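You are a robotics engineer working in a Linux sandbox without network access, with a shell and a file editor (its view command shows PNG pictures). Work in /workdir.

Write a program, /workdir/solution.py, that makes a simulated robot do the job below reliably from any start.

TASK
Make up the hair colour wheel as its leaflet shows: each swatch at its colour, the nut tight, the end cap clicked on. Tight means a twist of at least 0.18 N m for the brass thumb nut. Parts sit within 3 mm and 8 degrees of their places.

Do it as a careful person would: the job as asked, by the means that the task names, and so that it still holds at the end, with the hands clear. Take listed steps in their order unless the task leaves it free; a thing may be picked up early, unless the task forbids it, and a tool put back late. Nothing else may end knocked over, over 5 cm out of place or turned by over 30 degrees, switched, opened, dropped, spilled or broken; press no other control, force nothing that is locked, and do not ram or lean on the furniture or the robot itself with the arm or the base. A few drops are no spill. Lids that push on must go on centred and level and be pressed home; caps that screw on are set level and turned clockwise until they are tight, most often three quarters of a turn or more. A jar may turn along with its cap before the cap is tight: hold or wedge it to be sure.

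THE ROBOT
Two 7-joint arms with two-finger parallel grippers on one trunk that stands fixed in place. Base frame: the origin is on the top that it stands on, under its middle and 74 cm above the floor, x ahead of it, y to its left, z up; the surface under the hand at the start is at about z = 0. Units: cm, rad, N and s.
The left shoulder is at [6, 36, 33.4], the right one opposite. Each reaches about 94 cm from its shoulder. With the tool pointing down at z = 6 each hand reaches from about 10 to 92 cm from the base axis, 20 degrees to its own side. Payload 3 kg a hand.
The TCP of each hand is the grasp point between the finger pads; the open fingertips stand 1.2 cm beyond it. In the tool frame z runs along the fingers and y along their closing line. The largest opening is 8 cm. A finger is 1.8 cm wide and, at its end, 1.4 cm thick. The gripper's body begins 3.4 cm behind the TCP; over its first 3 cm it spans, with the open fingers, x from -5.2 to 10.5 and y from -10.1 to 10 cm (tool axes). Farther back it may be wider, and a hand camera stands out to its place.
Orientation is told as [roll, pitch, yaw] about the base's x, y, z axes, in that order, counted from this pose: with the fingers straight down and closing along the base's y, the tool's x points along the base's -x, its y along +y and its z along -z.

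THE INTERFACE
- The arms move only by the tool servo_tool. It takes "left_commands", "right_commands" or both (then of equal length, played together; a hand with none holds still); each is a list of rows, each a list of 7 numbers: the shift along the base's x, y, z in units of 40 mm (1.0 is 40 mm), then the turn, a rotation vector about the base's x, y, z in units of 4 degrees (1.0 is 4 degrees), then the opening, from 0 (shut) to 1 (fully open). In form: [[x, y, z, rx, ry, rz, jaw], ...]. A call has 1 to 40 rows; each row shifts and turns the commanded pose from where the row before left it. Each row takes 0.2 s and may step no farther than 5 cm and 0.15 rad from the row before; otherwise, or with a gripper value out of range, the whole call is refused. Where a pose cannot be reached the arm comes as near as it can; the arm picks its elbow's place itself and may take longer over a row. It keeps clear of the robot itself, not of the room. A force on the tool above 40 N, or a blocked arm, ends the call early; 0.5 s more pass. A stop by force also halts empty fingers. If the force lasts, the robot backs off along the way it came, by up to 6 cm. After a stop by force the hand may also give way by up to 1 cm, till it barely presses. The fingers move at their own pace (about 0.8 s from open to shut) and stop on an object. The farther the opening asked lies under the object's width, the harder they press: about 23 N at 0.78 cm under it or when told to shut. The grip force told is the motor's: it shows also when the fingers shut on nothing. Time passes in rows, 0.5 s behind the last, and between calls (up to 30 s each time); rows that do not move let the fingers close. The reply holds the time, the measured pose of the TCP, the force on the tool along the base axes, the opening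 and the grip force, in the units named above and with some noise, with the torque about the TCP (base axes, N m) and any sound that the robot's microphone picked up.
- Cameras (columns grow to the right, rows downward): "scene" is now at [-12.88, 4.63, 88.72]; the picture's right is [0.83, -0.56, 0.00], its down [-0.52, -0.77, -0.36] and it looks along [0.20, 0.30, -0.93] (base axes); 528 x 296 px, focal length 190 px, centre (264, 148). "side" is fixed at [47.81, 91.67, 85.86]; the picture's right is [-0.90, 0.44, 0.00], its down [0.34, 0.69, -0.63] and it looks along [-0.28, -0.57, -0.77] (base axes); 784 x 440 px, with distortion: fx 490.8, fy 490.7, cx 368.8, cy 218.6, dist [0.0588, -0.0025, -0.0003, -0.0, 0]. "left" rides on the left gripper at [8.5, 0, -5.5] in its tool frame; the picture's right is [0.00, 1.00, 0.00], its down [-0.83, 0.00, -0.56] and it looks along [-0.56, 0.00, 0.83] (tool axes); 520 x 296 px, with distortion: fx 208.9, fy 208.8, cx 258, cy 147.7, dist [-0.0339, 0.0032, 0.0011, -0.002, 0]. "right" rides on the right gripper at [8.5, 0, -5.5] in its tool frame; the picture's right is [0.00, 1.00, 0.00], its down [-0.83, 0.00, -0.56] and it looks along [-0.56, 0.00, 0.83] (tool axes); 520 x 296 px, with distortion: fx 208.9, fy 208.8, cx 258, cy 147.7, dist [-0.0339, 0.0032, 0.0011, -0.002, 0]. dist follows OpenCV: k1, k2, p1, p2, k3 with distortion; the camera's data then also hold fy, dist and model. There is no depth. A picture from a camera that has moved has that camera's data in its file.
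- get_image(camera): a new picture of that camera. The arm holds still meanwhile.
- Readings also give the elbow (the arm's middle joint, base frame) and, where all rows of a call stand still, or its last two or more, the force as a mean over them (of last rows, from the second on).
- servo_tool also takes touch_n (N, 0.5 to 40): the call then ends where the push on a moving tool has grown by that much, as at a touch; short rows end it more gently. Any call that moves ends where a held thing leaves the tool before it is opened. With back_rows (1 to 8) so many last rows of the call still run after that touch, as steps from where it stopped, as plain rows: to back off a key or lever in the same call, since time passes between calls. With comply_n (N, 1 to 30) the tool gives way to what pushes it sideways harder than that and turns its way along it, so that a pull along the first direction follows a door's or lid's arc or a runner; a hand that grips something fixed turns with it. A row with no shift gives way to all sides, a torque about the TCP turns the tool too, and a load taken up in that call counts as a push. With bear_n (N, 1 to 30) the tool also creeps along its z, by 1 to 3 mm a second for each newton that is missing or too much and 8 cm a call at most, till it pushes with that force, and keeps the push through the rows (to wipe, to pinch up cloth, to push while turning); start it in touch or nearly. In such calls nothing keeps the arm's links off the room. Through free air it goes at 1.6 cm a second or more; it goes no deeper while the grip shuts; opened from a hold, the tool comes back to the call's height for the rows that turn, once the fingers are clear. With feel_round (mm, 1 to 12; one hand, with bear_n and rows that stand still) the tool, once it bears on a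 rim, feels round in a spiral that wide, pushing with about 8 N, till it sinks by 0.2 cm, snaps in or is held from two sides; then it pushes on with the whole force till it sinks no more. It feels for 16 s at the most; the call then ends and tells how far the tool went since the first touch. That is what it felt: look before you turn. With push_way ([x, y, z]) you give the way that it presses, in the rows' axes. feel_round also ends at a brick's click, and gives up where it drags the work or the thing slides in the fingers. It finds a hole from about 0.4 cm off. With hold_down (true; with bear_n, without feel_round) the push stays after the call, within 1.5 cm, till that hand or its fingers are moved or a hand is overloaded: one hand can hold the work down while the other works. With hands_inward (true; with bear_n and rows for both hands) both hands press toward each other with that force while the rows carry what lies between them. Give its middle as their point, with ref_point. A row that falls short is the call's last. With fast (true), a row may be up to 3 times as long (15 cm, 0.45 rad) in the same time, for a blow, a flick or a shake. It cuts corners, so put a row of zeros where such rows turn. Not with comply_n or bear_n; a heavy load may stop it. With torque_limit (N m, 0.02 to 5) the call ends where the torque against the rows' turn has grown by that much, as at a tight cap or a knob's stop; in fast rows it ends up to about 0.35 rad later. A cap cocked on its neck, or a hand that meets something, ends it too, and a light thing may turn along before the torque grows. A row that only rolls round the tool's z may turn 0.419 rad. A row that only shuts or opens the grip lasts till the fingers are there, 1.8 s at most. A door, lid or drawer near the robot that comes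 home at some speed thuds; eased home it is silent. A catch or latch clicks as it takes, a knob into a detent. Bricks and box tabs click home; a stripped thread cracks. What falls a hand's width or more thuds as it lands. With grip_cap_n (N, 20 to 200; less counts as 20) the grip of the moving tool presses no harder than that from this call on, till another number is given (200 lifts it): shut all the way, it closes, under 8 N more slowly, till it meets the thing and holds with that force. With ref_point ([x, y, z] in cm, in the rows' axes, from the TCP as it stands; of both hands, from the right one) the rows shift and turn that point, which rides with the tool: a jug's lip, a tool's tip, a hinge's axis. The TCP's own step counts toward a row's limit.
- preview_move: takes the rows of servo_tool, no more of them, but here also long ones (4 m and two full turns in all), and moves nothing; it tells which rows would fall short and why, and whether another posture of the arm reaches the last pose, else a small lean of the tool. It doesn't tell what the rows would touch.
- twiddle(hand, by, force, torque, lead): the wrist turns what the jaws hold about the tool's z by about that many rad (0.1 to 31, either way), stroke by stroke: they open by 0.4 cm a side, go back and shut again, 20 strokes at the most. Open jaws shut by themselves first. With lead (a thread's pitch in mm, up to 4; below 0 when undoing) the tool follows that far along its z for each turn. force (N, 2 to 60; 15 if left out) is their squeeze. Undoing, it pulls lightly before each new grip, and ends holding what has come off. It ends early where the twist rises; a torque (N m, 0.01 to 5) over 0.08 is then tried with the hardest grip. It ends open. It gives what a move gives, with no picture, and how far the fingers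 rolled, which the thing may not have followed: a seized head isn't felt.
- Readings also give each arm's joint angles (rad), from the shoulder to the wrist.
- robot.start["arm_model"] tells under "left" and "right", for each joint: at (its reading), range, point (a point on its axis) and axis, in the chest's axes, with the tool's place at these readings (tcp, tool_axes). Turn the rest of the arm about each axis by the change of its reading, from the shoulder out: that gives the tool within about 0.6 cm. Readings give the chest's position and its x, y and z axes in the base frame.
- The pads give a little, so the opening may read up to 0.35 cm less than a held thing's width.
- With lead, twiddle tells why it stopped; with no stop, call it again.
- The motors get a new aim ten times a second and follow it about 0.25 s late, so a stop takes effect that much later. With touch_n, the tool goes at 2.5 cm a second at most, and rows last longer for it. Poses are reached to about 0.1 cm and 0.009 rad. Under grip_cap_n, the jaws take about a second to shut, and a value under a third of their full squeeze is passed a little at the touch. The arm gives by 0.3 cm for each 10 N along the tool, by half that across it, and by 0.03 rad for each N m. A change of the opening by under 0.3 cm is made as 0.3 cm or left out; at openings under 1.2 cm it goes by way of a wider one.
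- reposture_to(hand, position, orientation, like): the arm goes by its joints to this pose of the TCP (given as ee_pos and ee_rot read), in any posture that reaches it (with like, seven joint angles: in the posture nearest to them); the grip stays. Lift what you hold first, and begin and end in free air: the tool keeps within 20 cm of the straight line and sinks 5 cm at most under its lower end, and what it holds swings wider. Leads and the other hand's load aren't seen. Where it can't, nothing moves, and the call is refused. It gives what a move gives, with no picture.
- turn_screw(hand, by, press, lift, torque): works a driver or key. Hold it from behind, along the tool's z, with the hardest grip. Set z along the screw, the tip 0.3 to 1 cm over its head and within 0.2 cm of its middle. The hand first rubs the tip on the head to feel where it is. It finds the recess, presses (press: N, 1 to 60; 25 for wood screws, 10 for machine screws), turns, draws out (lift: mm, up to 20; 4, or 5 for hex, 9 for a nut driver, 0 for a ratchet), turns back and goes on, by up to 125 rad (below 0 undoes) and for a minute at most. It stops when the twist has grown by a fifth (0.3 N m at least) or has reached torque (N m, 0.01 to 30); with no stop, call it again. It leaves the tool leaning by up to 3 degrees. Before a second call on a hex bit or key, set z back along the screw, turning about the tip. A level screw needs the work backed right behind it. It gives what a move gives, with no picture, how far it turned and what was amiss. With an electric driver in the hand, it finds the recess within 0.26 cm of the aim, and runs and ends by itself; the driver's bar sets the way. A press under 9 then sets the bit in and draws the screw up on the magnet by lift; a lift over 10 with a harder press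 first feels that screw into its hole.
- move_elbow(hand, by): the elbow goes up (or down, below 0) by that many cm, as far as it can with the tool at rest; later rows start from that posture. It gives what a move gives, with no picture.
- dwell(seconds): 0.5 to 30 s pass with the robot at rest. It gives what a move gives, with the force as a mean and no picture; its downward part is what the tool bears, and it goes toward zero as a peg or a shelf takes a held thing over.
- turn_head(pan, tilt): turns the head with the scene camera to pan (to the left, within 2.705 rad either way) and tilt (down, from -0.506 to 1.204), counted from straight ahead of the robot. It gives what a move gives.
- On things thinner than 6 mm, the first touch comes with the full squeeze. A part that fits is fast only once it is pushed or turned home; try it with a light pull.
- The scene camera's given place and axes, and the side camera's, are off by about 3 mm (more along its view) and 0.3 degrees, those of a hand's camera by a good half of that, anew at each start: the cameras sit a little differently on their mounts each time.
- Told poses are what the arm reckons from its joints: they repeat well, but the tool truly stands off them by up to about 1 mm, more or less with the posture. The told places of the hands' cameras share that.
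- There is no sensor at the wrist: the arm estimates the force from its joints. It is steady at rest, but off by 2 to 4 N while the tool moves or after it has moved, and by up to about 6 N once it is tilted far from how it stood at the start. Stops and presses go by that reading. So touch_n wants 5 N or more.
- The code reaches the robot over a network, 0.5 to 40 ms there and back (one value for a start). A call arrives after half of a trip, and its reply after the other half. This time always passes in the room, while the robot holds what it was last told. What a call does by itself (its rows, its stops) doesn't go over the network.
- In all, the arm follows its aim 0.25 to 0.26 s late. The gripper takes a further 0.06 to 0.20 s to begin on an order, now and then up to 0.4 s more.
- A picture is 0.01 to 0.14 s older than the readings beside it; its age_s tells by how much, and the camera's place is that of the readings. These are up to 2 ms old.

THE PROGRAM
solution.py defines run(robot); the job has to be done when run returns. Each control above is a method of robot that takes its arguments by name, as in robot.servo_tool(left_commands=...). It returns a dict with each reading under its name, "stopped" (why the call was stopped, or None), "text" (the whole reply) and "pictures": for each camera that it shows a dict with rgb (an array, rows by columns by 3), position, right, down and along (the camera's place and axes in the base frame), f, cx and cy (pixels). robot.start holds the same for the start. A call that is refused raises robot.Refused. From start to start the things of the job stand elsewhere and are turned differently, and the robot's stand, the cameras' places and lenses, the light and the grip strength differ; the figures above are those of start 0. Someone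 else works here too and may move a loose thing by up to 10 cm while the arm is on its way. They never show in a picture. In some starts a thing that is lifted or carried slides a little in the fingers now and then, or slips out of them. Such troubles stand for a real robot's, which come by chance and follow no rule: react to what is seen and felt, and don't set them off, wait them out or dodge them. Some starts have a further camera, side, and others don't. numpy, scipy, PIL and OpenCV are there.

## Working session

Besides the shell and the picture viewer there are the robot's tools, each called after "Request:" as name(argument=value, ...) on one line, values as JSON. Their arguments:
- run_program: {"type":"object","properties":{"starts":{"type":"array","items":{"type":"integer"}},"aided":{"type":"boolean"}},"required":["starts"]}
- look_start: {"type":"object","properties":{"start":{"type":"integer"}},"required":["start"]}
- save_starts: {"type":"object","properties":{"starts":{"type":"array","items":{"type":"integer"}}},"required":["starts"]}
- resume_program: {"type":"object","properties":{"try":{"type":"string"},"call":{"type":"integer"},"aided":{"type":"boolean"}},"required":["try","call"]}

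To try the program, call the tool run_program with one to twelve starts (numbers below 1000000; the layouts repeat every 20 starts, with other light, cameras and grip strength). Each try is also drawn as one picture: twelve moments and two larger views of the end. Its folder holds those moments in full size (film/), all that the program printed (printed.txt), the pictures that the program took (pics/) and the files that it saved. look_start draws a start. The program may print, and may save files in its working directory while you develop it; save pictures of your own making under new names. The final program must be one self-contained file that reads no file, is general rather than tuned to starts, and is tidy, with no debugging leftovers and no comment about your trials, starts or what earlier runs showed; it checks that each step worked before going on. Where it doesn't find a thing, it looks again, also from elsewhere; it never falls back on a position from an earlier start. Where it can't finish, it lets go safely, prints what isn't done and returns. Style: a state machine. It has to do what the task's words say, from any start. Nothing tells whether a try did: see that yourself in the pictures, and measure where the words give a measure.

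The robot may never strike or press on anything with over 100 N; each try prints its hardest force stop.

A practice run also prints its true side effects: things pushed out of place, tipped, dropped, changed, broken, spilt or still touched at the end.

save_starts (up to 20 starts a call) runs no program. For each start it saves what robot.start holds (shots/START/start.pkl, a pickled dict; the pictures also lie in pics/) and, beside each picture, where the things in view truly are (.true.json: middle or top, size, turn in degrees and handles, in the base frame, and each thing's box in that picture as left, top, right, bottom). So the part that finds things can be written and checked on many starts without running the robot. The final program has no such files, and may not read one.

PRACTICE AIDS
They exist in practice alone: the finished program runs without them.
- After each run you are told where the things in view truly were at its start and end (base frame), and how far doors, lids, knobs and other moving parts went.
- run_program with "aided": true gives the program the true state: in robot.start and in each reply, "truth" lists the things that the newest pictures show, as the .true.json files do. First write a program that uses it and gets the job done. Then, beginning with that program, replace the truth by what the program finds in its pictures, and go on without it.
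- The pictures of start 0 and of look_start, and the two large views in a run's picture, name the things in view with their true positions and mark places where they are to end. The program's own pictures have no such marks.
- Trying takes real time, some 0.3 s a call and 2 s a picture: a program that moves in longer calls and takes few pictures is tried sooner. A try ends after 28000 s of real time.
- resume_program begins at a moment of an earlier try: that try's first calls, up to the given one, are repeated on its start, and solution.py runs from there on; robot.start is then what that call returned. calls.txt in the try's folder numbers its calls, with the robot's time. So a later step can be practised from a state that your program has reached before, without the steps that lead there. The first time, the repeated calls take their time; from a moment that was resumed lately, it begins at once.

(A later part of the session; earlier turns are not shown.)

View /workdir/dev/m_scene0.png

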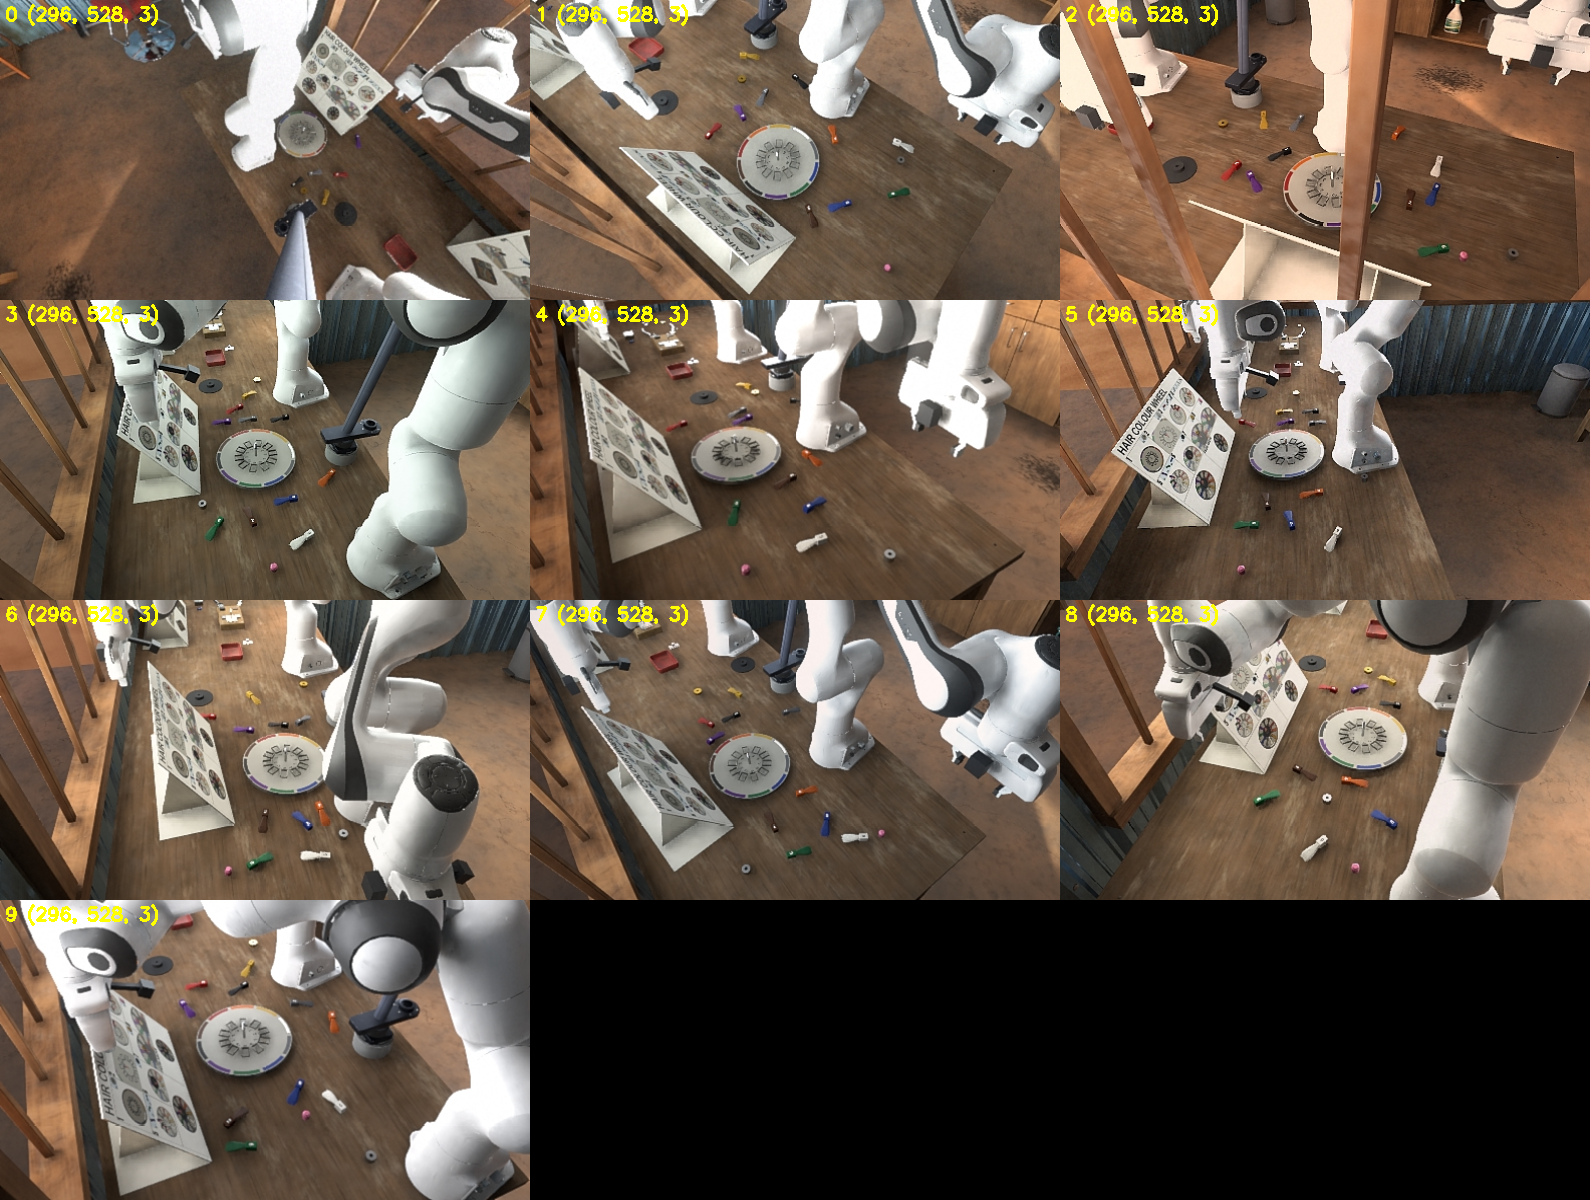

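View /workdir/dev/m_scene1.png

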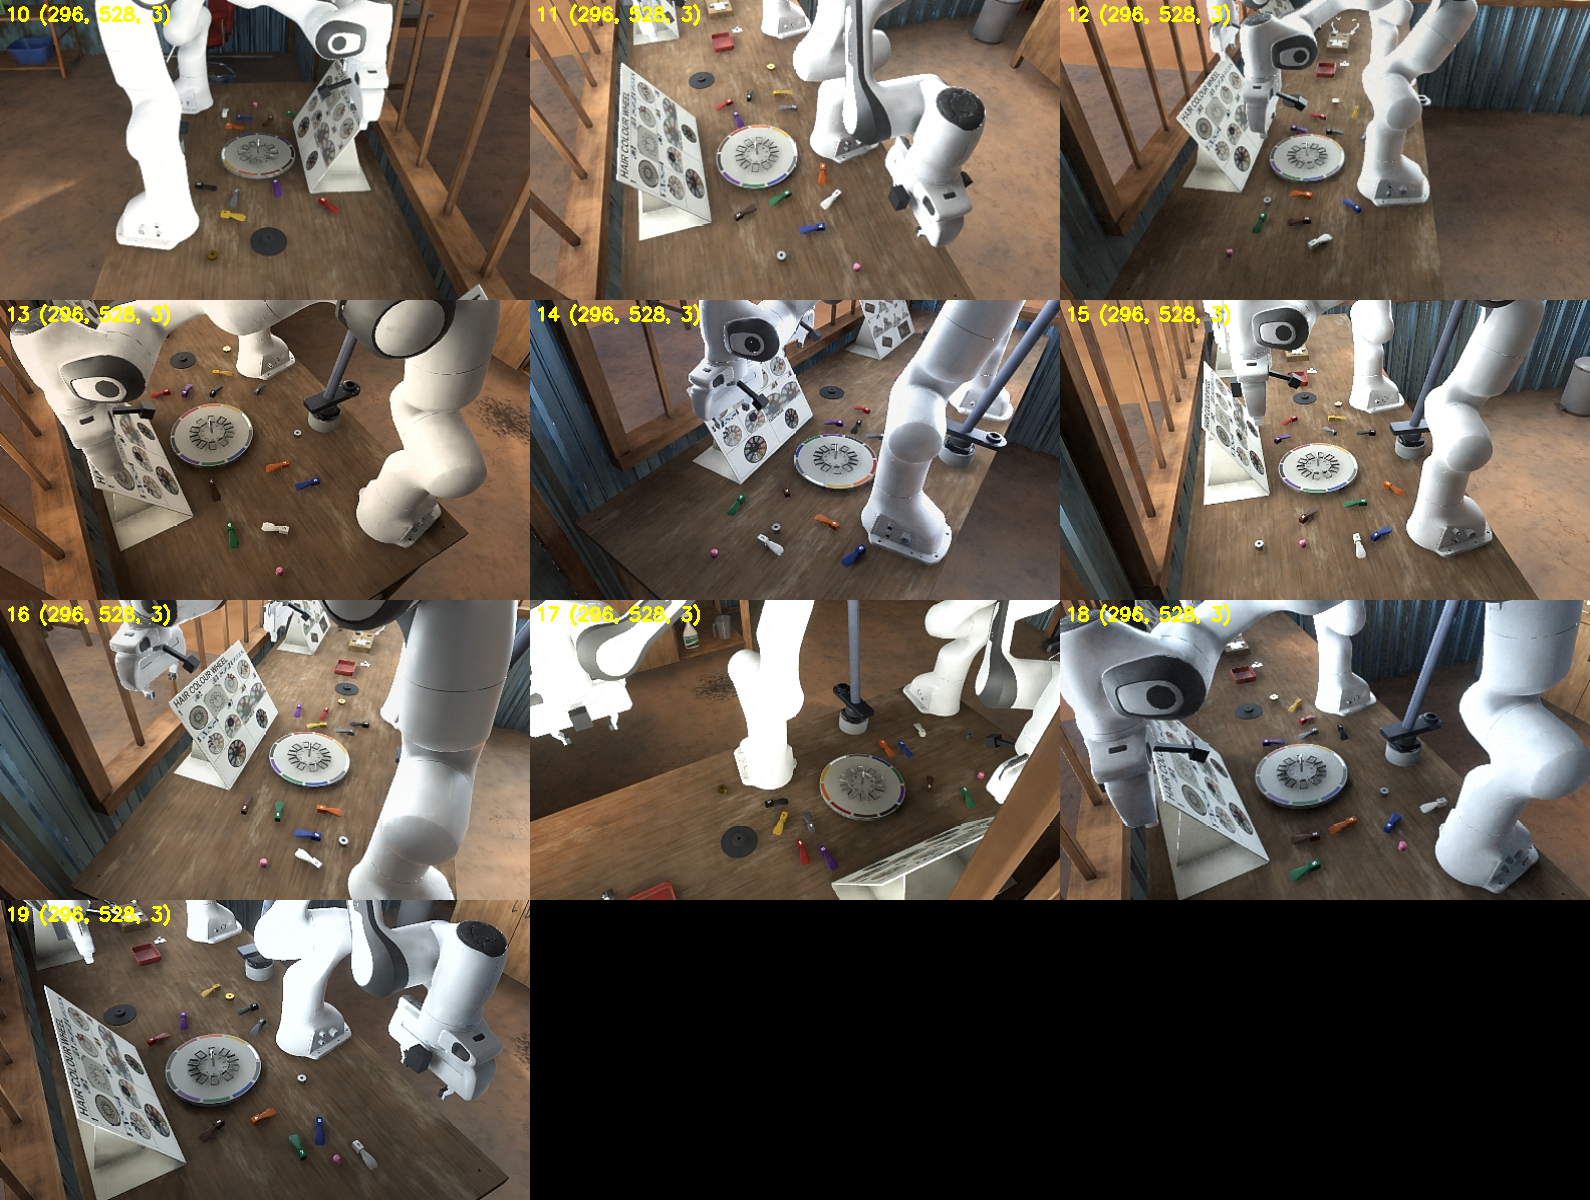

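```bash
cd /workdir; cat > dev/base.py <<'E'
import numpy as np, cv2, pickle
from scipy.spatial.transform import Rotation as Rot
R0=np.diag([-1.,1,-1])
def Rrpy(r,p,y): return Rot.from_euler('xyz',[r,p,y]).as_matrix()@R0
class Bot:
    def __init__(s,robot):
        s.r=robot; s.last=robot.start; s.n=0
        s.jaw={h:min(1,robot.start[h+'_finger_gap']/8) for h in('left','right')}
    def pose(s,h): return np.array(s.last[h+'_ee_pos']),Rrpy(*s.last[h+'_ee_rot'])
    def move(s,h,p,R=None,jaw=None,step=4.,**kw):
        p0,Ra=s.pose(h)
        if R is None:R=Ra
        if jaw is not None:s.jaw[h]=jaw
        d=np.array(p)-p0; w=Rot.from_matrix(R@Ra.T).as_rotvec()
        n=int(max(1,np.ceil(np.linalg.norm(d)/step),np.ceil(np.linalg.norm(w)/.14)))
        row=list(d/n/4)+list(np.degrees(w)/n/4)+[s.jaw[h]]
        while n>0:
            k=min(n,40); n-=k
            s.last=s.r.servo_tool(**{h+'_commands':[row]*k},**kw)
        p1,R1=s.pose(h)
        print('move',h,np.round(p,2),'->',p1,'rot err',round(np.degrees(np.linalg.norm(Rot.from_matrix(R@R1.T).as_rotvec())),2),s.last['stopped'],'F',s.last[h+'_force'],'gap',s.last[h+'_finger_gap'],'q',s.last[h+'_joint angles'],'t',s.last['t'],list(s.last['pictures']))
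        return s.last
    def snap(s,c,name):
        r=s.r.get_image(camera=c); p=r['pictures'][c]
        pickle.dump((p,{k:v for k,v in r.items() if k!='pictures'}),open(f'{name}.pkl','wb'))
        return p
E
cat dev/base.py > solution.py; cat >> solution.py <<'E'
def run(robot):
    b=Bot(robot)
    b.move('right',[45,-45,36])
    b.move('left',[45,10,36])
    b.move('left',[33,-3.5,32],Rrpy(0,-.3,0))
    b.snap('left','leaf_all')
    print(b.last['text'])
    k=0
    for (x,z) in((48,25),(43,18),(38,13)):
      for y in (11,1.5,-8.5,-18) if k%8==0 else (-18,-8.5,1.5,11):
        b.move('left',[x,y,z],Rrpy(0,-.3,0)); b.snap('left',f'leaf{k}'); k+=1
    b.move('left',[38,-4.5,25],Rrpy(0,0,0))
    b.move('left',[31,-4.5,20],Rrpy(0,.4,0)); b.snap('left','wheel_a')
    b.move('left',[27,-4.5,14],Rrpy(0,.4,0)); b.snap('left','wheel_b')
    b.move('left',[31,-4.5,12],Rrpy(0,0,0)); b.snap('left','wheel_c')
    b.move('left',[22,-4.5,7],Rrpy(0,-.2,0)); b.snap('left','wheel_d')
E
```

```text
(no output)
```

Request:
run_program(starts=[10], aided=true)

```text
start 10: the program ran to its end; ended at 27 s after 37 calls; force stops 0; side effects: none; picture: runs/003_start10/film.png
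truly, at the start (base frame, cm): colour wheel base middle [31.0, -4.5, 3.6], turned -90.0 degrees; black hair swatch middle [14.1, -20.9, 0.8], turned -102.0 degrees; brown hair swatch middle [35.8, 18.1, 0.8], turned 148.0 degrees; red hair swatch middle [51.0, -31.2, 0.8], turned -139.0 degrees; orange hair swatch middle [22.6, 14.9, 0.8], turned -98.0 degrees; gold hair swatch middle [22.8, -34.1, 0.8], turned -103.0 degrees; white hair swatch middle [18.6, 26.7, 0.8], turned -5.0 degrees; grey hair swatch middle [23.1, -26.4, 0.8], turned 163.0 degrees; blue hair swatch middle [26.5, 21.2, 0.8], turned -94.0 degrees; green hair swatch middle [46.6, 22.8, 0.8], turned -111.0 degrees; purple hair swatch middle [36.2, -22.5, 0.8], turned -175.0 degrees; spacer sleeve middle [4.0, 18.0, 0.8], turned -152.0 degrees; clamp disc middle [32.5, -43.9, 0.8], turned -101.0 degrees; brass thumb nut middle [17.8, -48.7, 0.7], turned -161.0 degrees; pink end cap middle [31.1, 31.9, 0.9], turned -165.0 degrees; wheel leaflet middle [55.5, -3.5, 13.3], turned -89.0 degrees
truly, at the end (base frame, cm): colour wheel base middle [31.0, -4.5, 3.6], turned -90.0 degrees; black hair swatch middle [14.1, -20.9, 0.8], turned -102.0 degrees; brown hair swatch middle [35.8, 18.1, 0.8], turned 148.0 degrees; red hair swatch middle [51.0, -31.2, 0.8], turned -139.0 degrees; orange hair swatch middle [22.6, 14.9, 0.8], turned -98.0 degrees; gold hair swatch middle [22.8, -34.1, 0.8], turned -103.0 degrees; white hair swatch middle [18.6, 26.7, 0.8], turned -5.0 degrees; grey hair swatch middle [23.1, -26.4, 0.8], turned 163.0 degrees; blue hair swatch middle [26.5, 21.2, 0.8], turned -94.0 degrees; green hair swatch middle [46.6, 22.8, 0.8], turned -111.0 degrees; purple hair swatch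 middle [36.2, -22.5, 0.8], turned -175.0 degrees; spacer sleeve middle [4.0, 18.0, 0.8], turned -152.0 degrees; clamp disc middle [32.5, -43.9, 0.8], turned -101.0 degrees; brass thumb nut middle [17.8, -48.7, 0.7], turned -161.0 degrees; pink end cap middle [31.1, 31.9, 0.9], turned -165.0 degrees; wheel leaflet middle [55.5, -3.5, 13.3], turned -89.0 degrees
8.   1.5 25. ] -> [47.96  1.35 25.03] rot err 0.28 None F [1.9, 1.9, 2.9] gap 7.99 q [0.361, 0.014, 0.354, 2.347, -0.365, 0.586, 0.998] t 8.5 []
move left [48.  -8.5 25. ] -> [48.04 -8.44 24.98] rot err 0.26 None F [1.7, 2.3, 1.6] gap 7.99 q [0.466, 0.218, 0.396, 2.082, -0.489, 0.71, 1.194] t 9.7 []
move left [ 48 -18  25] -> [ 47.97 -17.99  24.98] rot err 0.28 None F [2.2, 3.9, 0.4] gap 7.99 q [0.602, 0.44, 0.398, 1.763, -0.548, 0.86, 1.293] t 11.0 []
move left [ 43 -18  18] -> [ 43.06 -17.98  18.01] rot err 0.31 None F [1.8, 1.0, 1.2] gap 7.99 q [0.668, 0.468, 0.365, 1.904, -0.642, 0.724, 1.459] t 12.2 []
move left [43.  -8.5 18. ] -> [42.96 -8.47 18.07] rot err 0.18 None F [3.1, -0.7, 1.3] gap 7.99 q [0.553, 0.262, 0.351, 2.213, -0.621, 0.574, 1.393] t 13.3 []
move left [43.   1.5 18. ] -> [42.97  1.42 17.98] rot err 0.14 None F [2.6, -1.7, -0.8] gap 7.99 q [0.442, 0.072, 0.311, 2.485, -0.574, 0.426, 1.255] t 14.5 []
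move left [43 11 18] -> [43.02 11.01 18.03] rot err 0.49 None F [2.4, -0.5, 1.1] gap 7.99 q [0.36, -0.089, 0.222, 2.704, -0.475, 0.309, 1.025] t 15.7 []
move left [38 11 13] -> [37.92 11.07 13.04] rot err 0.31 None F [4.2, 0.6, 1.7] gap 7.99 q [0.297, -0.016, 0.281, 2.777, -0.929, 0.201, 1.473] t 16.7 []
move left [38.   1.5 13. ] -> [38.1   1.39 12.91] rot err 0.23 None F [1.1, 0.5, 1.5] gap 7.99 q [0.41, 0.145, 0.375, 2.553, -0.853, 0.353, 1.569] t 18.0 []
move left [38.  -8.5 13. ] -> [38.01 -8.44 12.99] rot err 0.41 None F [1.0, 1.2, -1.0] gap 7.99 q [0.531, 0.325, 0.422, 2.285, -0.815, 0.522, 1.634] t 19.1 []
move left [ 38 -18  13] -> [ 37.98 -18.03  12.97] rot err 0.37 None F [1.1, 1.6, 1.7] gap 7.99 q [0.66, 0.52, 0.429, 1.983, -0.792, 0.67, 1.656] t 20.3 []
move left [38.  -4.5 25. ] -> [38.04 -4.46 25.08] rot err 0.52 None F [2.1, 0.9, -1.0] gap 7.99 q [0.25, 0.007, 0.653, 2.288, -0.009, 0.841, 0.901] t 21.9 []
move left [31.  -4.5 20. ] -> [30.88 -4.5  20.04] rot err 0.11 None F [2.4, 1.7, 0.3] gap 7.99 q [0.253, 0.133, 0.672, 2.283, 0.278, 1.016, 0.752] t 23.0 []
move left [27.  -4.5 14. ] -> [27.05 -4.55 13.91] rot err 0.13 None F [3.3, 2.6, -0.1] gap 7.99 q [0.309, 0.225, 0.682, 2.388, 0.265, 0.819, 0.791] t 24.0 []
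move left [31.  -4.5 12. ] -> [31.06 -4.4  12.01] rot err 0.21 None F [1.8, 1.6, 2.0] gap 7.99 q [0.478, 0.209, 0.511, 2.478, -0.218, 0.492, 1.176] t 25.2 []
move left [22.  -4.5  7. ] -> [21.92 -4.5   7.02] rot err 0.19 None F [4.1, 1.2, 0.3] gap 7.99 q [0.866, 0.264, 0.269, 2.576, -0.857, 0.332, 1.939] t 26.6 []
```

```bash
cd /workdir; ls runs/003_start10 runs/003_start10/pics | head -80; head -30 runs/003_start10/printed.txt; cat > dev/tile.py <<'E'
import sys,pickle,cv2,numpy as np
# tile.py out scale cols flip files...
out,sc,cols,flip=sys.argv[1],float(sys.argv[2]),int(sys.argv[3]),int(sys.argv[4])
ims=[]
for f in sys.argv[5:]:
    im=pickle.load(open(f,'rb'))[0]['rgb'][:,:,::-1] if f.endswith('pkl') else cv2.imread(f)
    if flip: im=im[::-1,::-1]
    im=cv2.resize(im,None,fx=sc,fy=sc,interpolation=cv2.INTER_CUBIC if sc>=1 else cv2.INTER_AREA)
    if ims: im=cv2.resize(im,ims[0].shape[1::-1])
    cv2.putText(im,f.split('/')[-1],(4,14),0,.45,(0,255,255),1)
    ims.append(im)
while len(ims)%cols: ims.append(ims[0]*0)
cv2.imwrite(out,np.vstack([np.hstack(ims[i:i+cols]) for i in range(0,len(ims),cols)]))
E
python3 dev/tile.py dev/a.png 3 1 1 runs/003_start10/leaf_all.pkl;  python3 dev/tile.py dev/b.png 1.7 2 1 runs/003_start10/wheel_?.pkl
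```

```text
runs/003_start10:
calls.txt
film
film.png
leaf0.pkl
leaf1.pkl
leaf10.pkl
leaf11.pkl
leaf2.pkl
leaf3.pkl
leaf4.pkl
leaf5.pkl
leaf6.pkl
leaf7.pkl
leaf8.pkl
leaf9.pkl
leaf_all.pkl
pics
printed.txt
solution.py
wheel_a.pkl
wheel_b.pkl
wheel_c.pkl
wheel_d.pkl

runs/003_start10/pics:
000_left.json
000_left.png
000_right.json
000_right.png
000_scene.json
000_scene.png
000_side.json
000_side.png
005_left.json
005_left.png
007_left.json
007_left.png
009_left.json
009_left.png
011_left.json
011_left.png
014_left.json
014_left.png
016_left.json
016_left.png
018_left.json
018_left.png
020_left.json
020_left.png
022_left.json
022_left.png
025_left.json
025_left.png
027_left.json
027_left.png
029_left.json
029_left.png
031_left.json
031_left.png
035_left.json
035_left.png
037_left.json
037_left.png
039_left.json
039_left.png
041_left.json
041_left.png
move right [ 45 -45  36] -> [ 45.02 -44.99  35.94] rot err 0.11 None F [2.2, -0.2, 0.0] gap 7.99 q [-0.087, -0.476, -0.126, 2.477, -0.061, 1.14, -0.173] t 2.3 []
move left [45 10 36] -> [44.99 10.01 35.96] rot err 0.11 None F [2.1, -1.2, 1.1] gap 7.99 q [0.433, -0.262, 0.145, 2.283, 0.04, 1.117, 0.555] t 4.0 []
move left [33.  -3.5 32. ] -> [33.   -3.51 32.04] rot err 0.32 None F [3.5, 0.1, 0.1] gap 7.99 q [0.513, -0.3, 0.51, 2.442, -0.154, 0.812, 1.117] t 5.5 []
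t: 5.5
left_ee_pos: [33.0, -3.51, 32.04]
left_ee_rot: [0.003, -0.3, 0.004]
left_force: [3.5, 0.1, 0.1]
left_ft_torque: [0.13, 0.23, -0.2]
left_finger_gap: 7.99
left_gripper_force: 0.0
left_joint angles: [0.513, -0.3, 0.51, 2.442, -0.154, 0.812, 1.117]
left_elbow: [1.9, 33.68, 65.71]
right_ee_pos: [45.01, -44.99, 35.95]
right_ee_rot: [0.002, 0.0, -0.002]
right_force: [2.4, -0.2, 0.3]
right_ft_torque: [-0.08, 0.23, -0.2]
right_finger_gap: 7.99
right_gripper_force: 0.0
right_joint angles: [-0.087, -0.476, -0.126, 2.477, -0.061, 1.14, -0.173]
right_elbow: [-1.3, -36.41, 65.21]
left joints allow a turn about the tool's z of: [4.887, -1.745]
chest position: [0.0, 0.01, 33.41]
chest axes: [[1.0, 0.0, 0.0], [0.0, 1.0, 0.0], [0.0, 0.0, 1.0]]
move left [48 11 25] -> [48.01 11.11 25.  ] rot err 0.29 None F [1.5, -1.1, 1.0] gap 7.99 q [0.311, -0.155, 0.243, 2.557, -0.244, 0.492, 0.752] t 7.3 []
move left [48.   1.5 25. ] -> [47.96  1.35 25.03] rot err 0.28 None F [1.9, 1.9, 2.9] gap 7.99 q [0.361, 0.014, 0.354, 2.347, -0.365, 0.586, 0.998] t 8.5 []
move left [48.  -8.5 25. ] -> [48.04 -8.44 24.98] rot err 0.26 None F [1.7, 2.3, 1.6] gap 7.99 q [0.466, 0.218, 0.396, 2.082, -0.489, 0.71, 1.194] t 9.7 []
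move left [ 48 -18  25] -> [ 47.97 -17.99  24.98] rot err 0.28 None F [2.2, 3.9, 0.4] gap 7.99 q [0.602, 0.44, 0.398, 1.763, -0.548, 0.86, 1.293] t 11.0 []
move left [ 43 -18  18] -> [ 43.06 -17.98  18.01] rot err 0.31 None F [1.8, 1.0, 1.2] gap 7.99 q [0.668, 0.468, 0.365, 1.904, -0.642, 0.724, 1.459] t 12.2 []
move left [43.  -8.5 18. ] -> [42.96 -8.47 18.07] rot err 0.18 None F [3.1, -0.7, 1.3] gap 7.99 q [0.553, 0.262, 0.351, 2.213, -0.621, 0.574, 1.393] t 13.3 []
move left [43.   1.5 18. ] -> [42.97  1.42 17.98] rot err 0.14 None F [2.6, -1.7, -0.8] gap 7.99 q [0.442, 0.072, 0.311, 2.485, -0.574, 0.426, 1.255] t 14.5 []
```

View /workdir/dev/a.png

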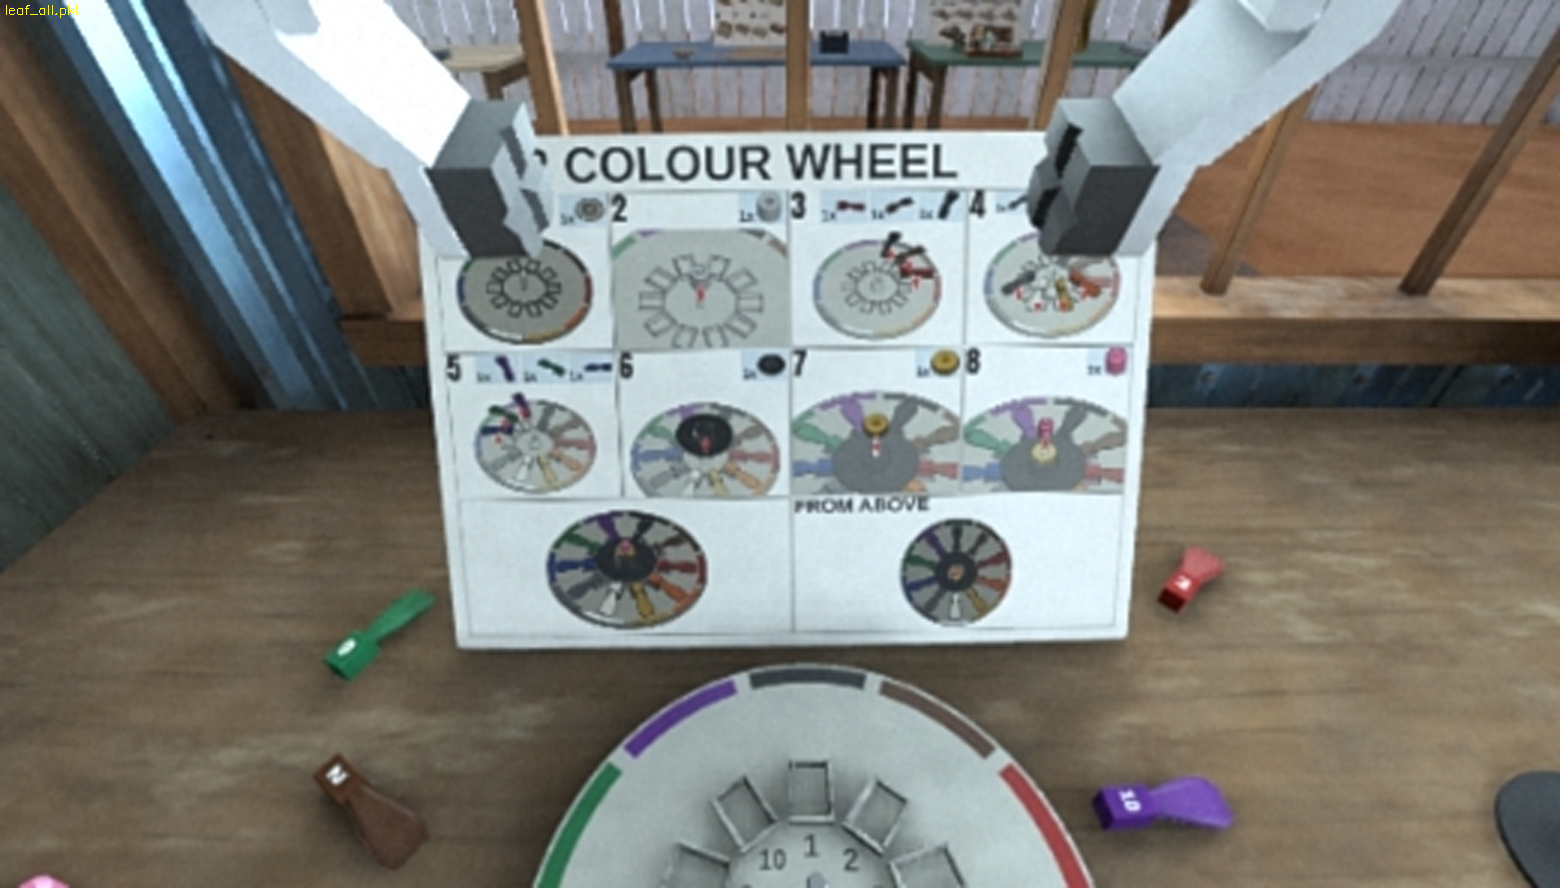

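View /workdir/dev/b.png

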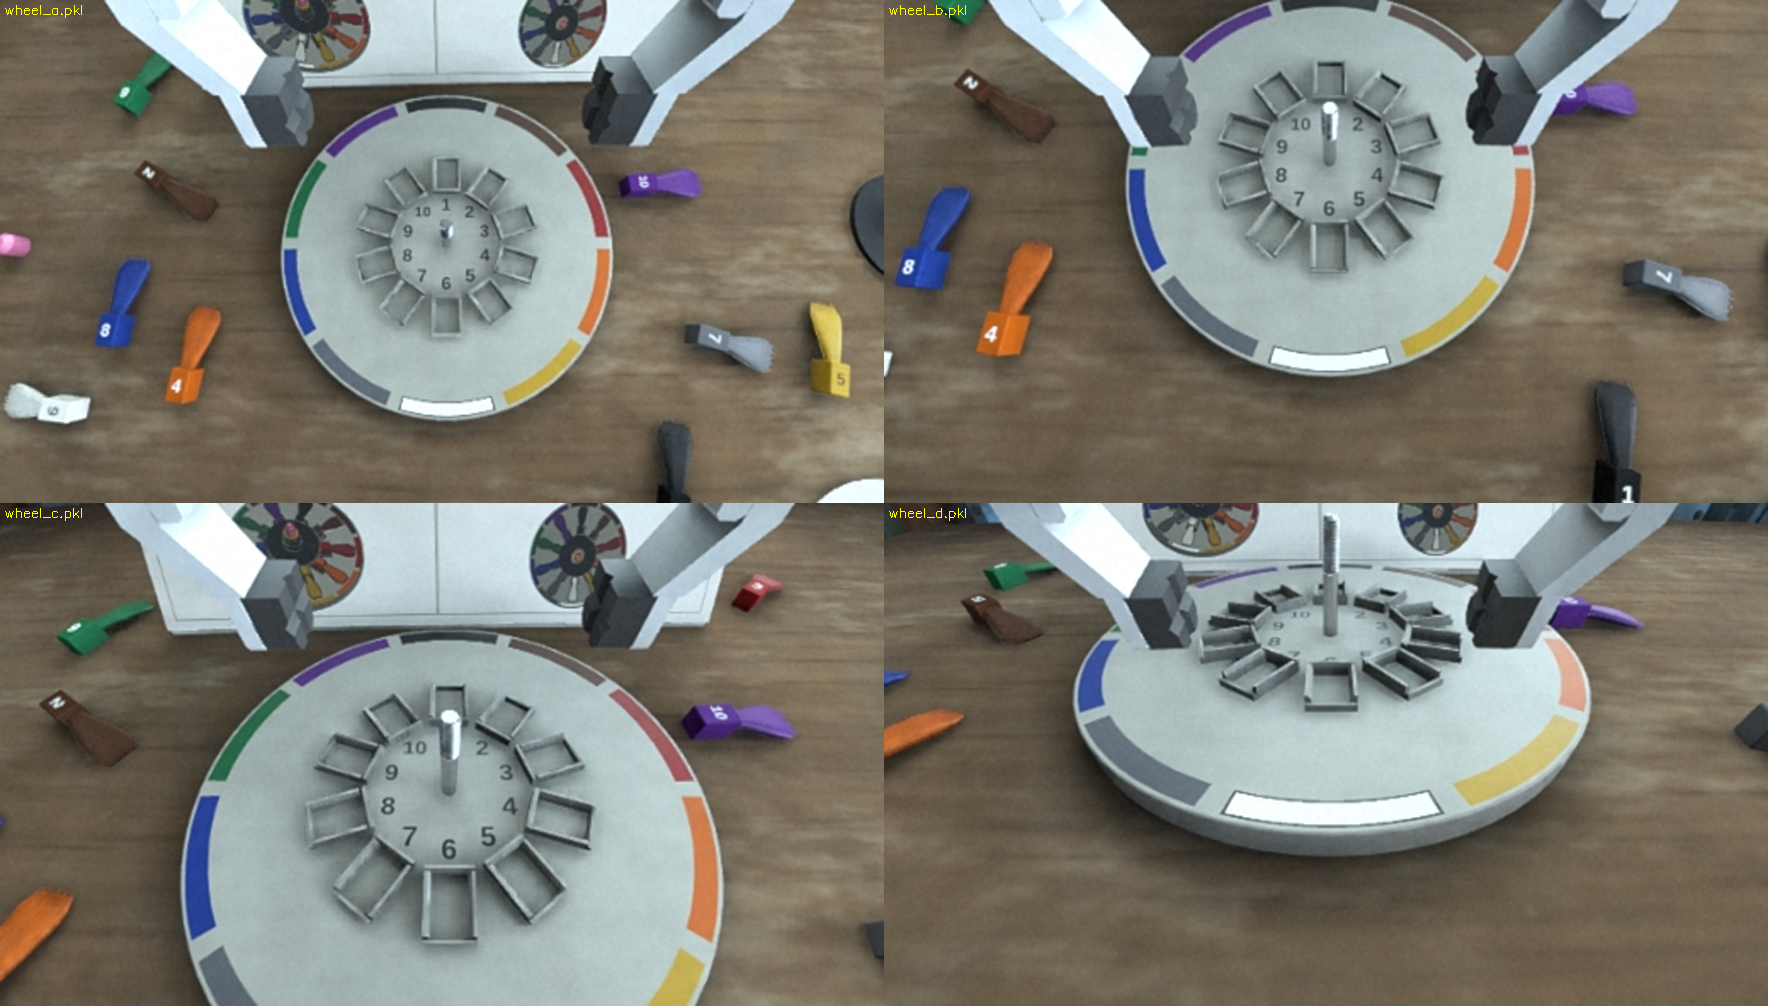

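```bash
cd /workdir; R=runs/003_start10; python3 dev/tile.py dev/a.png 1.8 2 1 $R/leaf{0,1,2,3}.pkl;  python3 dev/tile.py dev/b.png 1.8 2 1 $R/leaf{7,6,5,4}.pkl
```

```text
(no output)
```

View /workdir/dev/a.png

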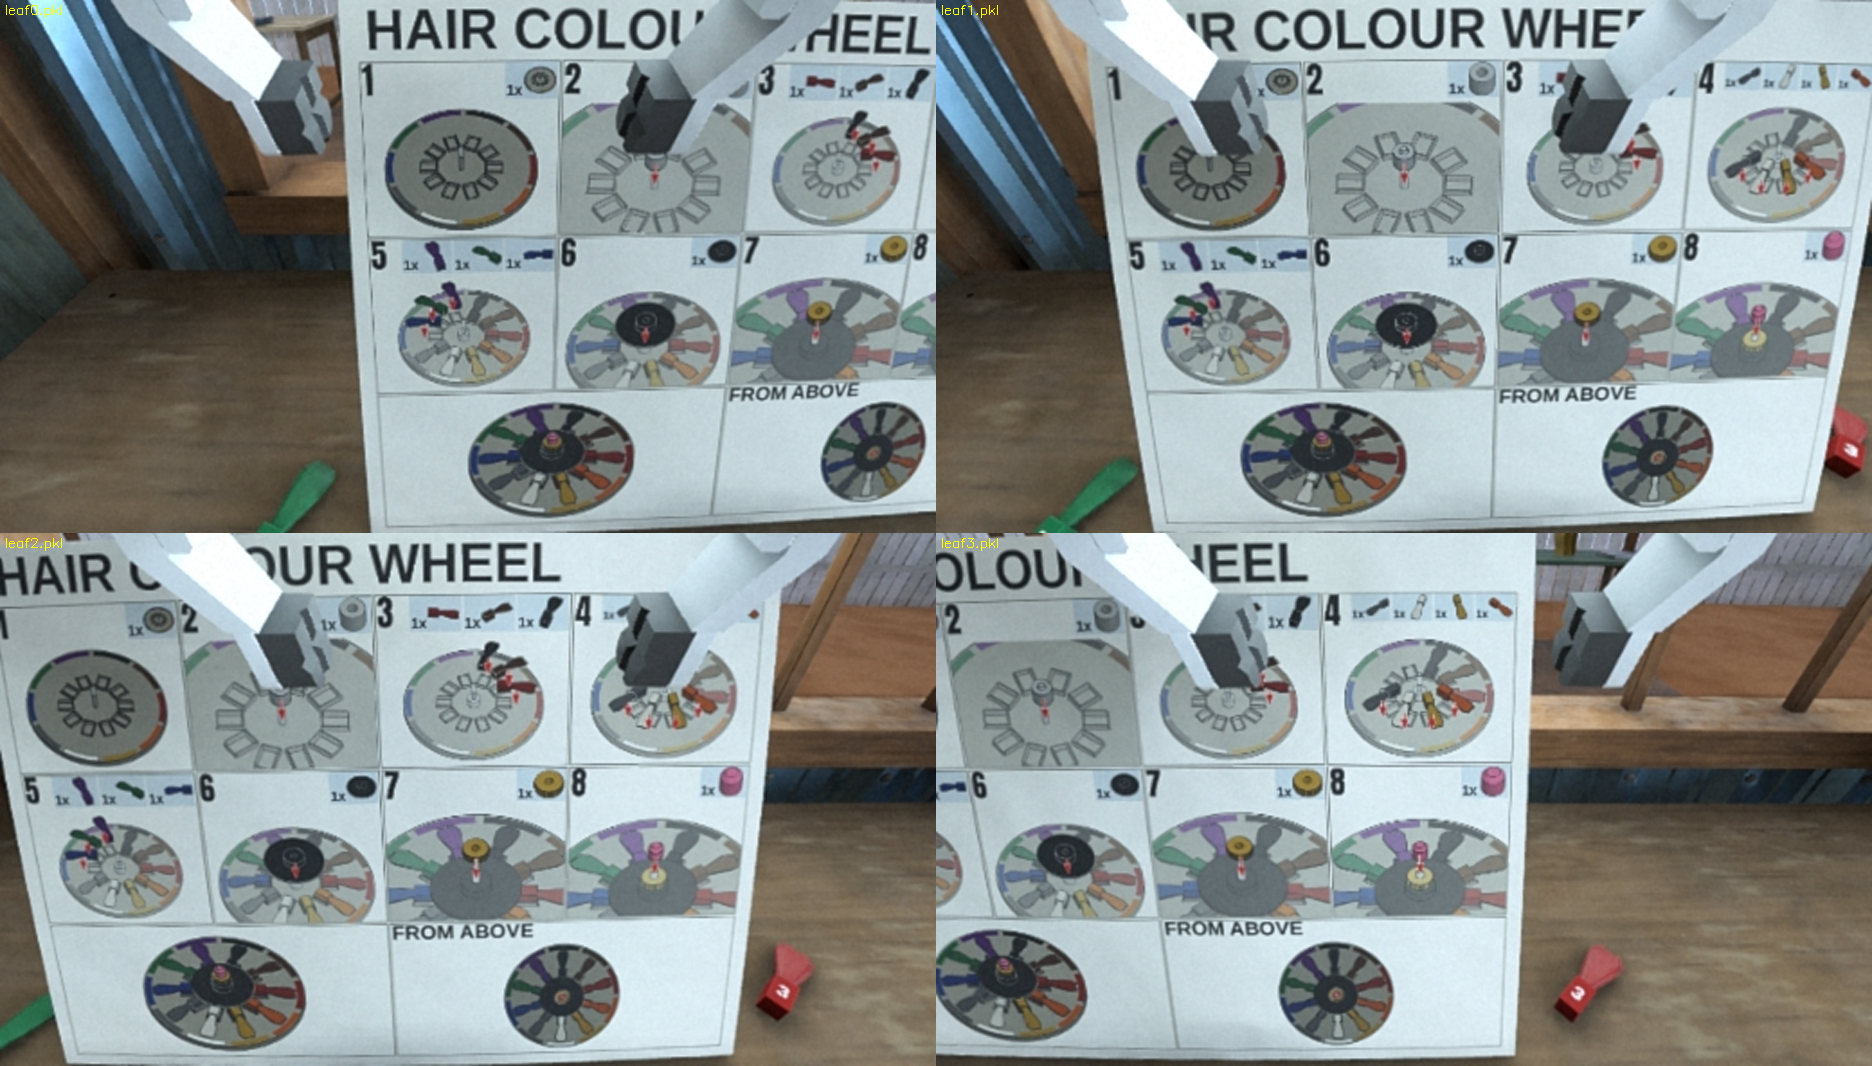

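View /workdir/dev/b.png

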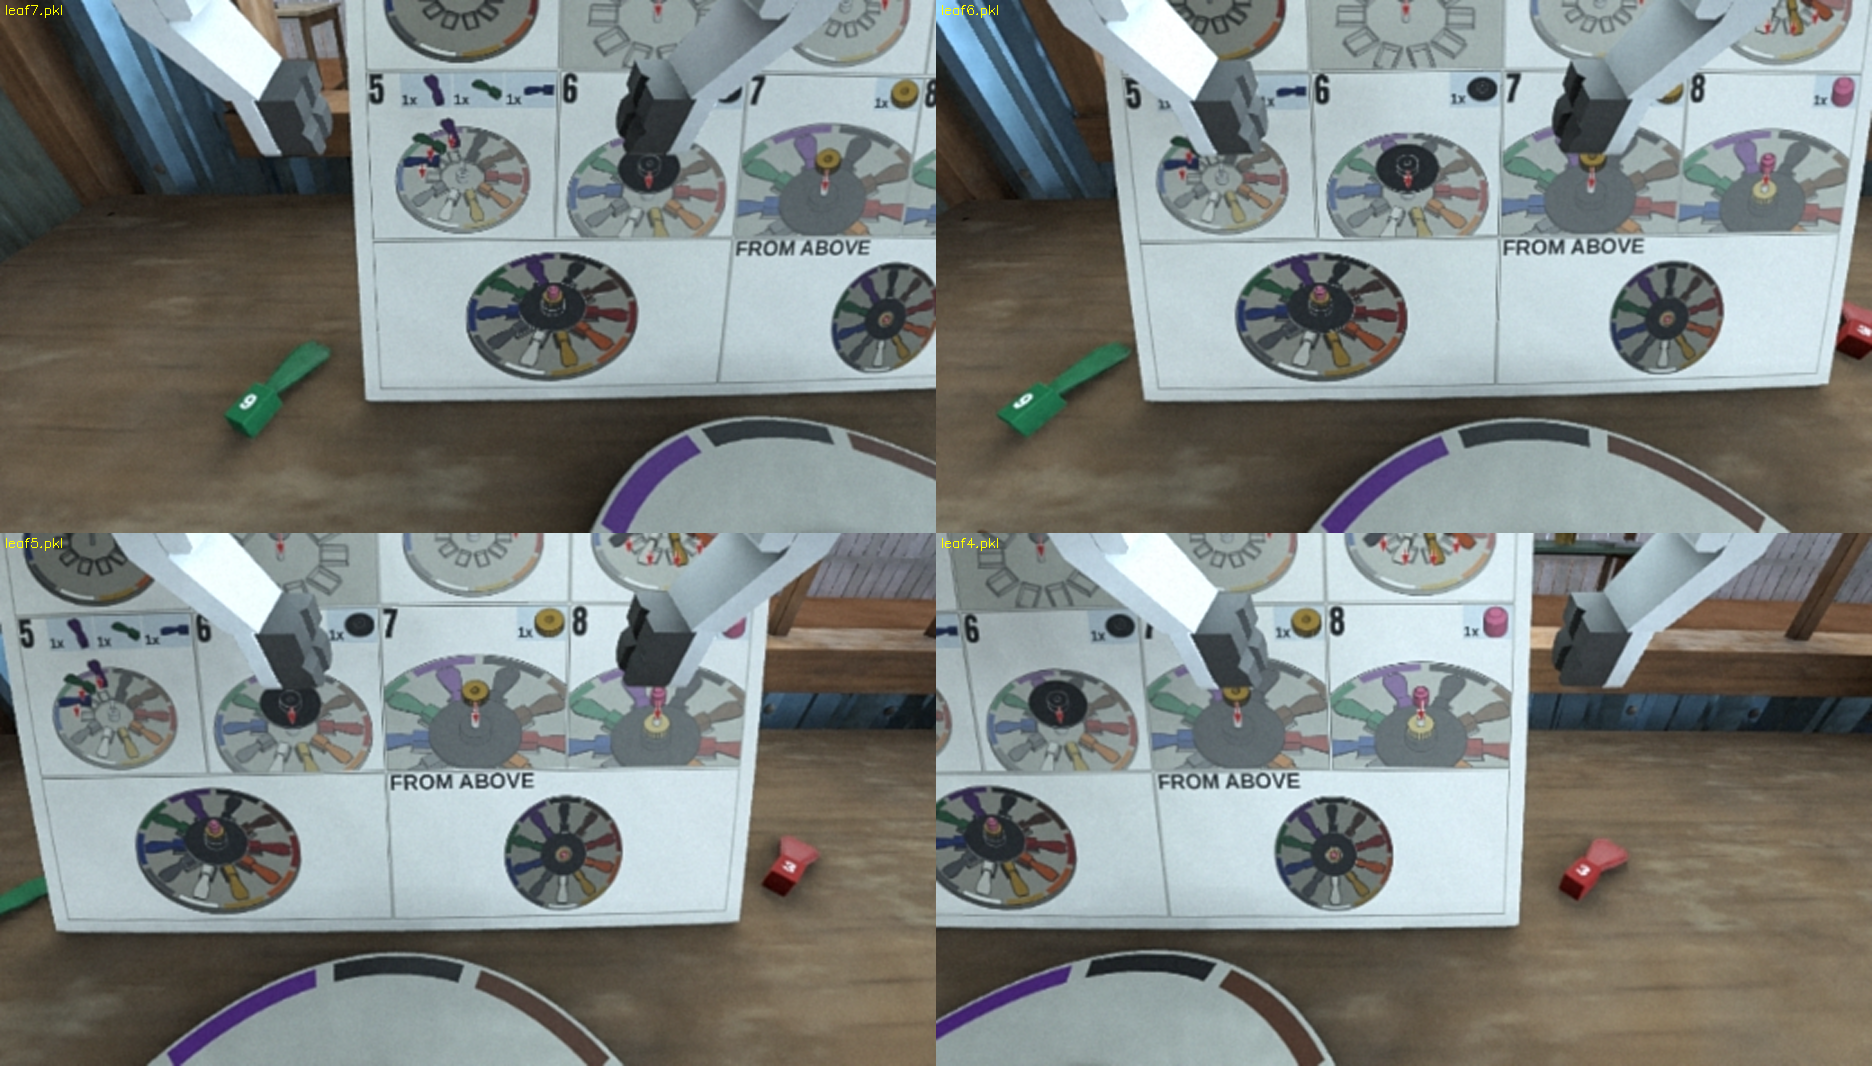

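```bash
cd /workdir; cat dev/base.py > solution.py; cat >> solution.py <<'E'
def around(b,h,name,c,views):
    for k,(yaw,pitch,back,z) in enumerate(views):
        R=Rrpy(0,pitch,yaw)
        p=[c[0]-back*np.cos(yaw),c[1]-back*np.sin(yaw),z]
        b.move(h,p,R); b.snap(h,f'{name}{k}')
def run(robot):
    b=Bot(robot)
    b.move('right',[45,-35,30])
    b.move('left',[40,30,30])
    V=[(0,0,0,9),(0,0,-2,3.5),(0,-.5,0,3.5),(0,.5,0,4)]
    around(b,'right','purple',(36.2,-22.5),[(0,0,0,12),(0,0,-2,3.5),(0.0,-.5,0,3.5),(0,.5,0,4),(1.57,0,0,12),(1.57,0,-1,4),(1.57,-.5,0,4),(1.57,0,0,12)])
    around(b,'right','disc',(32.5,-43.9),[(0,0,0,12),(0,0,-1,4),(0,-.5,0,4),(0,.5,0,8)])
    around(b,'right','nut',(17.8,-48.7),[(-1.57,0,0,12),(-1.57,0,-2,3.5),(-1.57,-.5,0,3.5),(-1.57,.5,0,4),(-1.57,0,0,12)][:0])
    b.move('right',[32,-50,15],Rrpy(0,0,0))
    around(b,'right','nut',(17.8,-48.7),[(-2.4,0,0,14),(-2.4,0,-2,3.5),(-2.4,-.5,0,3.5),(-2.4,.5,0,4),(-2.4,0,0,14)])
    around(b,'left','cap',(31.1,31.9),[(-1.57,0,0,12),(-1.57,0,-2,3.5),(-1.57,-.5,0,3.5),(-1.57,.5,0,4),(-1.57,0,0,14)])
    b.move('left',[25,12,20],Rrpy(0,0,-1))
    around(b,'left','sleeve',(4,18),[(0,0,-12,14)][:0])
    # gripper views
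    b.move('right',[35,-40,30],Rrpy(0,0,0))
    b.move('left',[33,10,22],Rrpy(0,0,0))
    b.move('right',[33,-22,28],Rrpy(0,-.9,1.57)); b.snap('right','grip0')
    b.move('left',[33,10,22],jaw=.2); b.snap('right','grip1'); b.snap('left','fing20')
    b.move('left',[33,10,22],Rrpy(0,0,1.57)); b.snap('right','grip2')
    b.move('left',[33,10,22],jaw=1); b.snap('right','grip3')
    b.move('left',[33,10,22],jaw=0); b.snap('right','grip4'); b.snap('left','fing0')
    b.move('left',[33,10,22],jaw=.4); b.snap('left','fing40')
E
```

```text
(no output)
```

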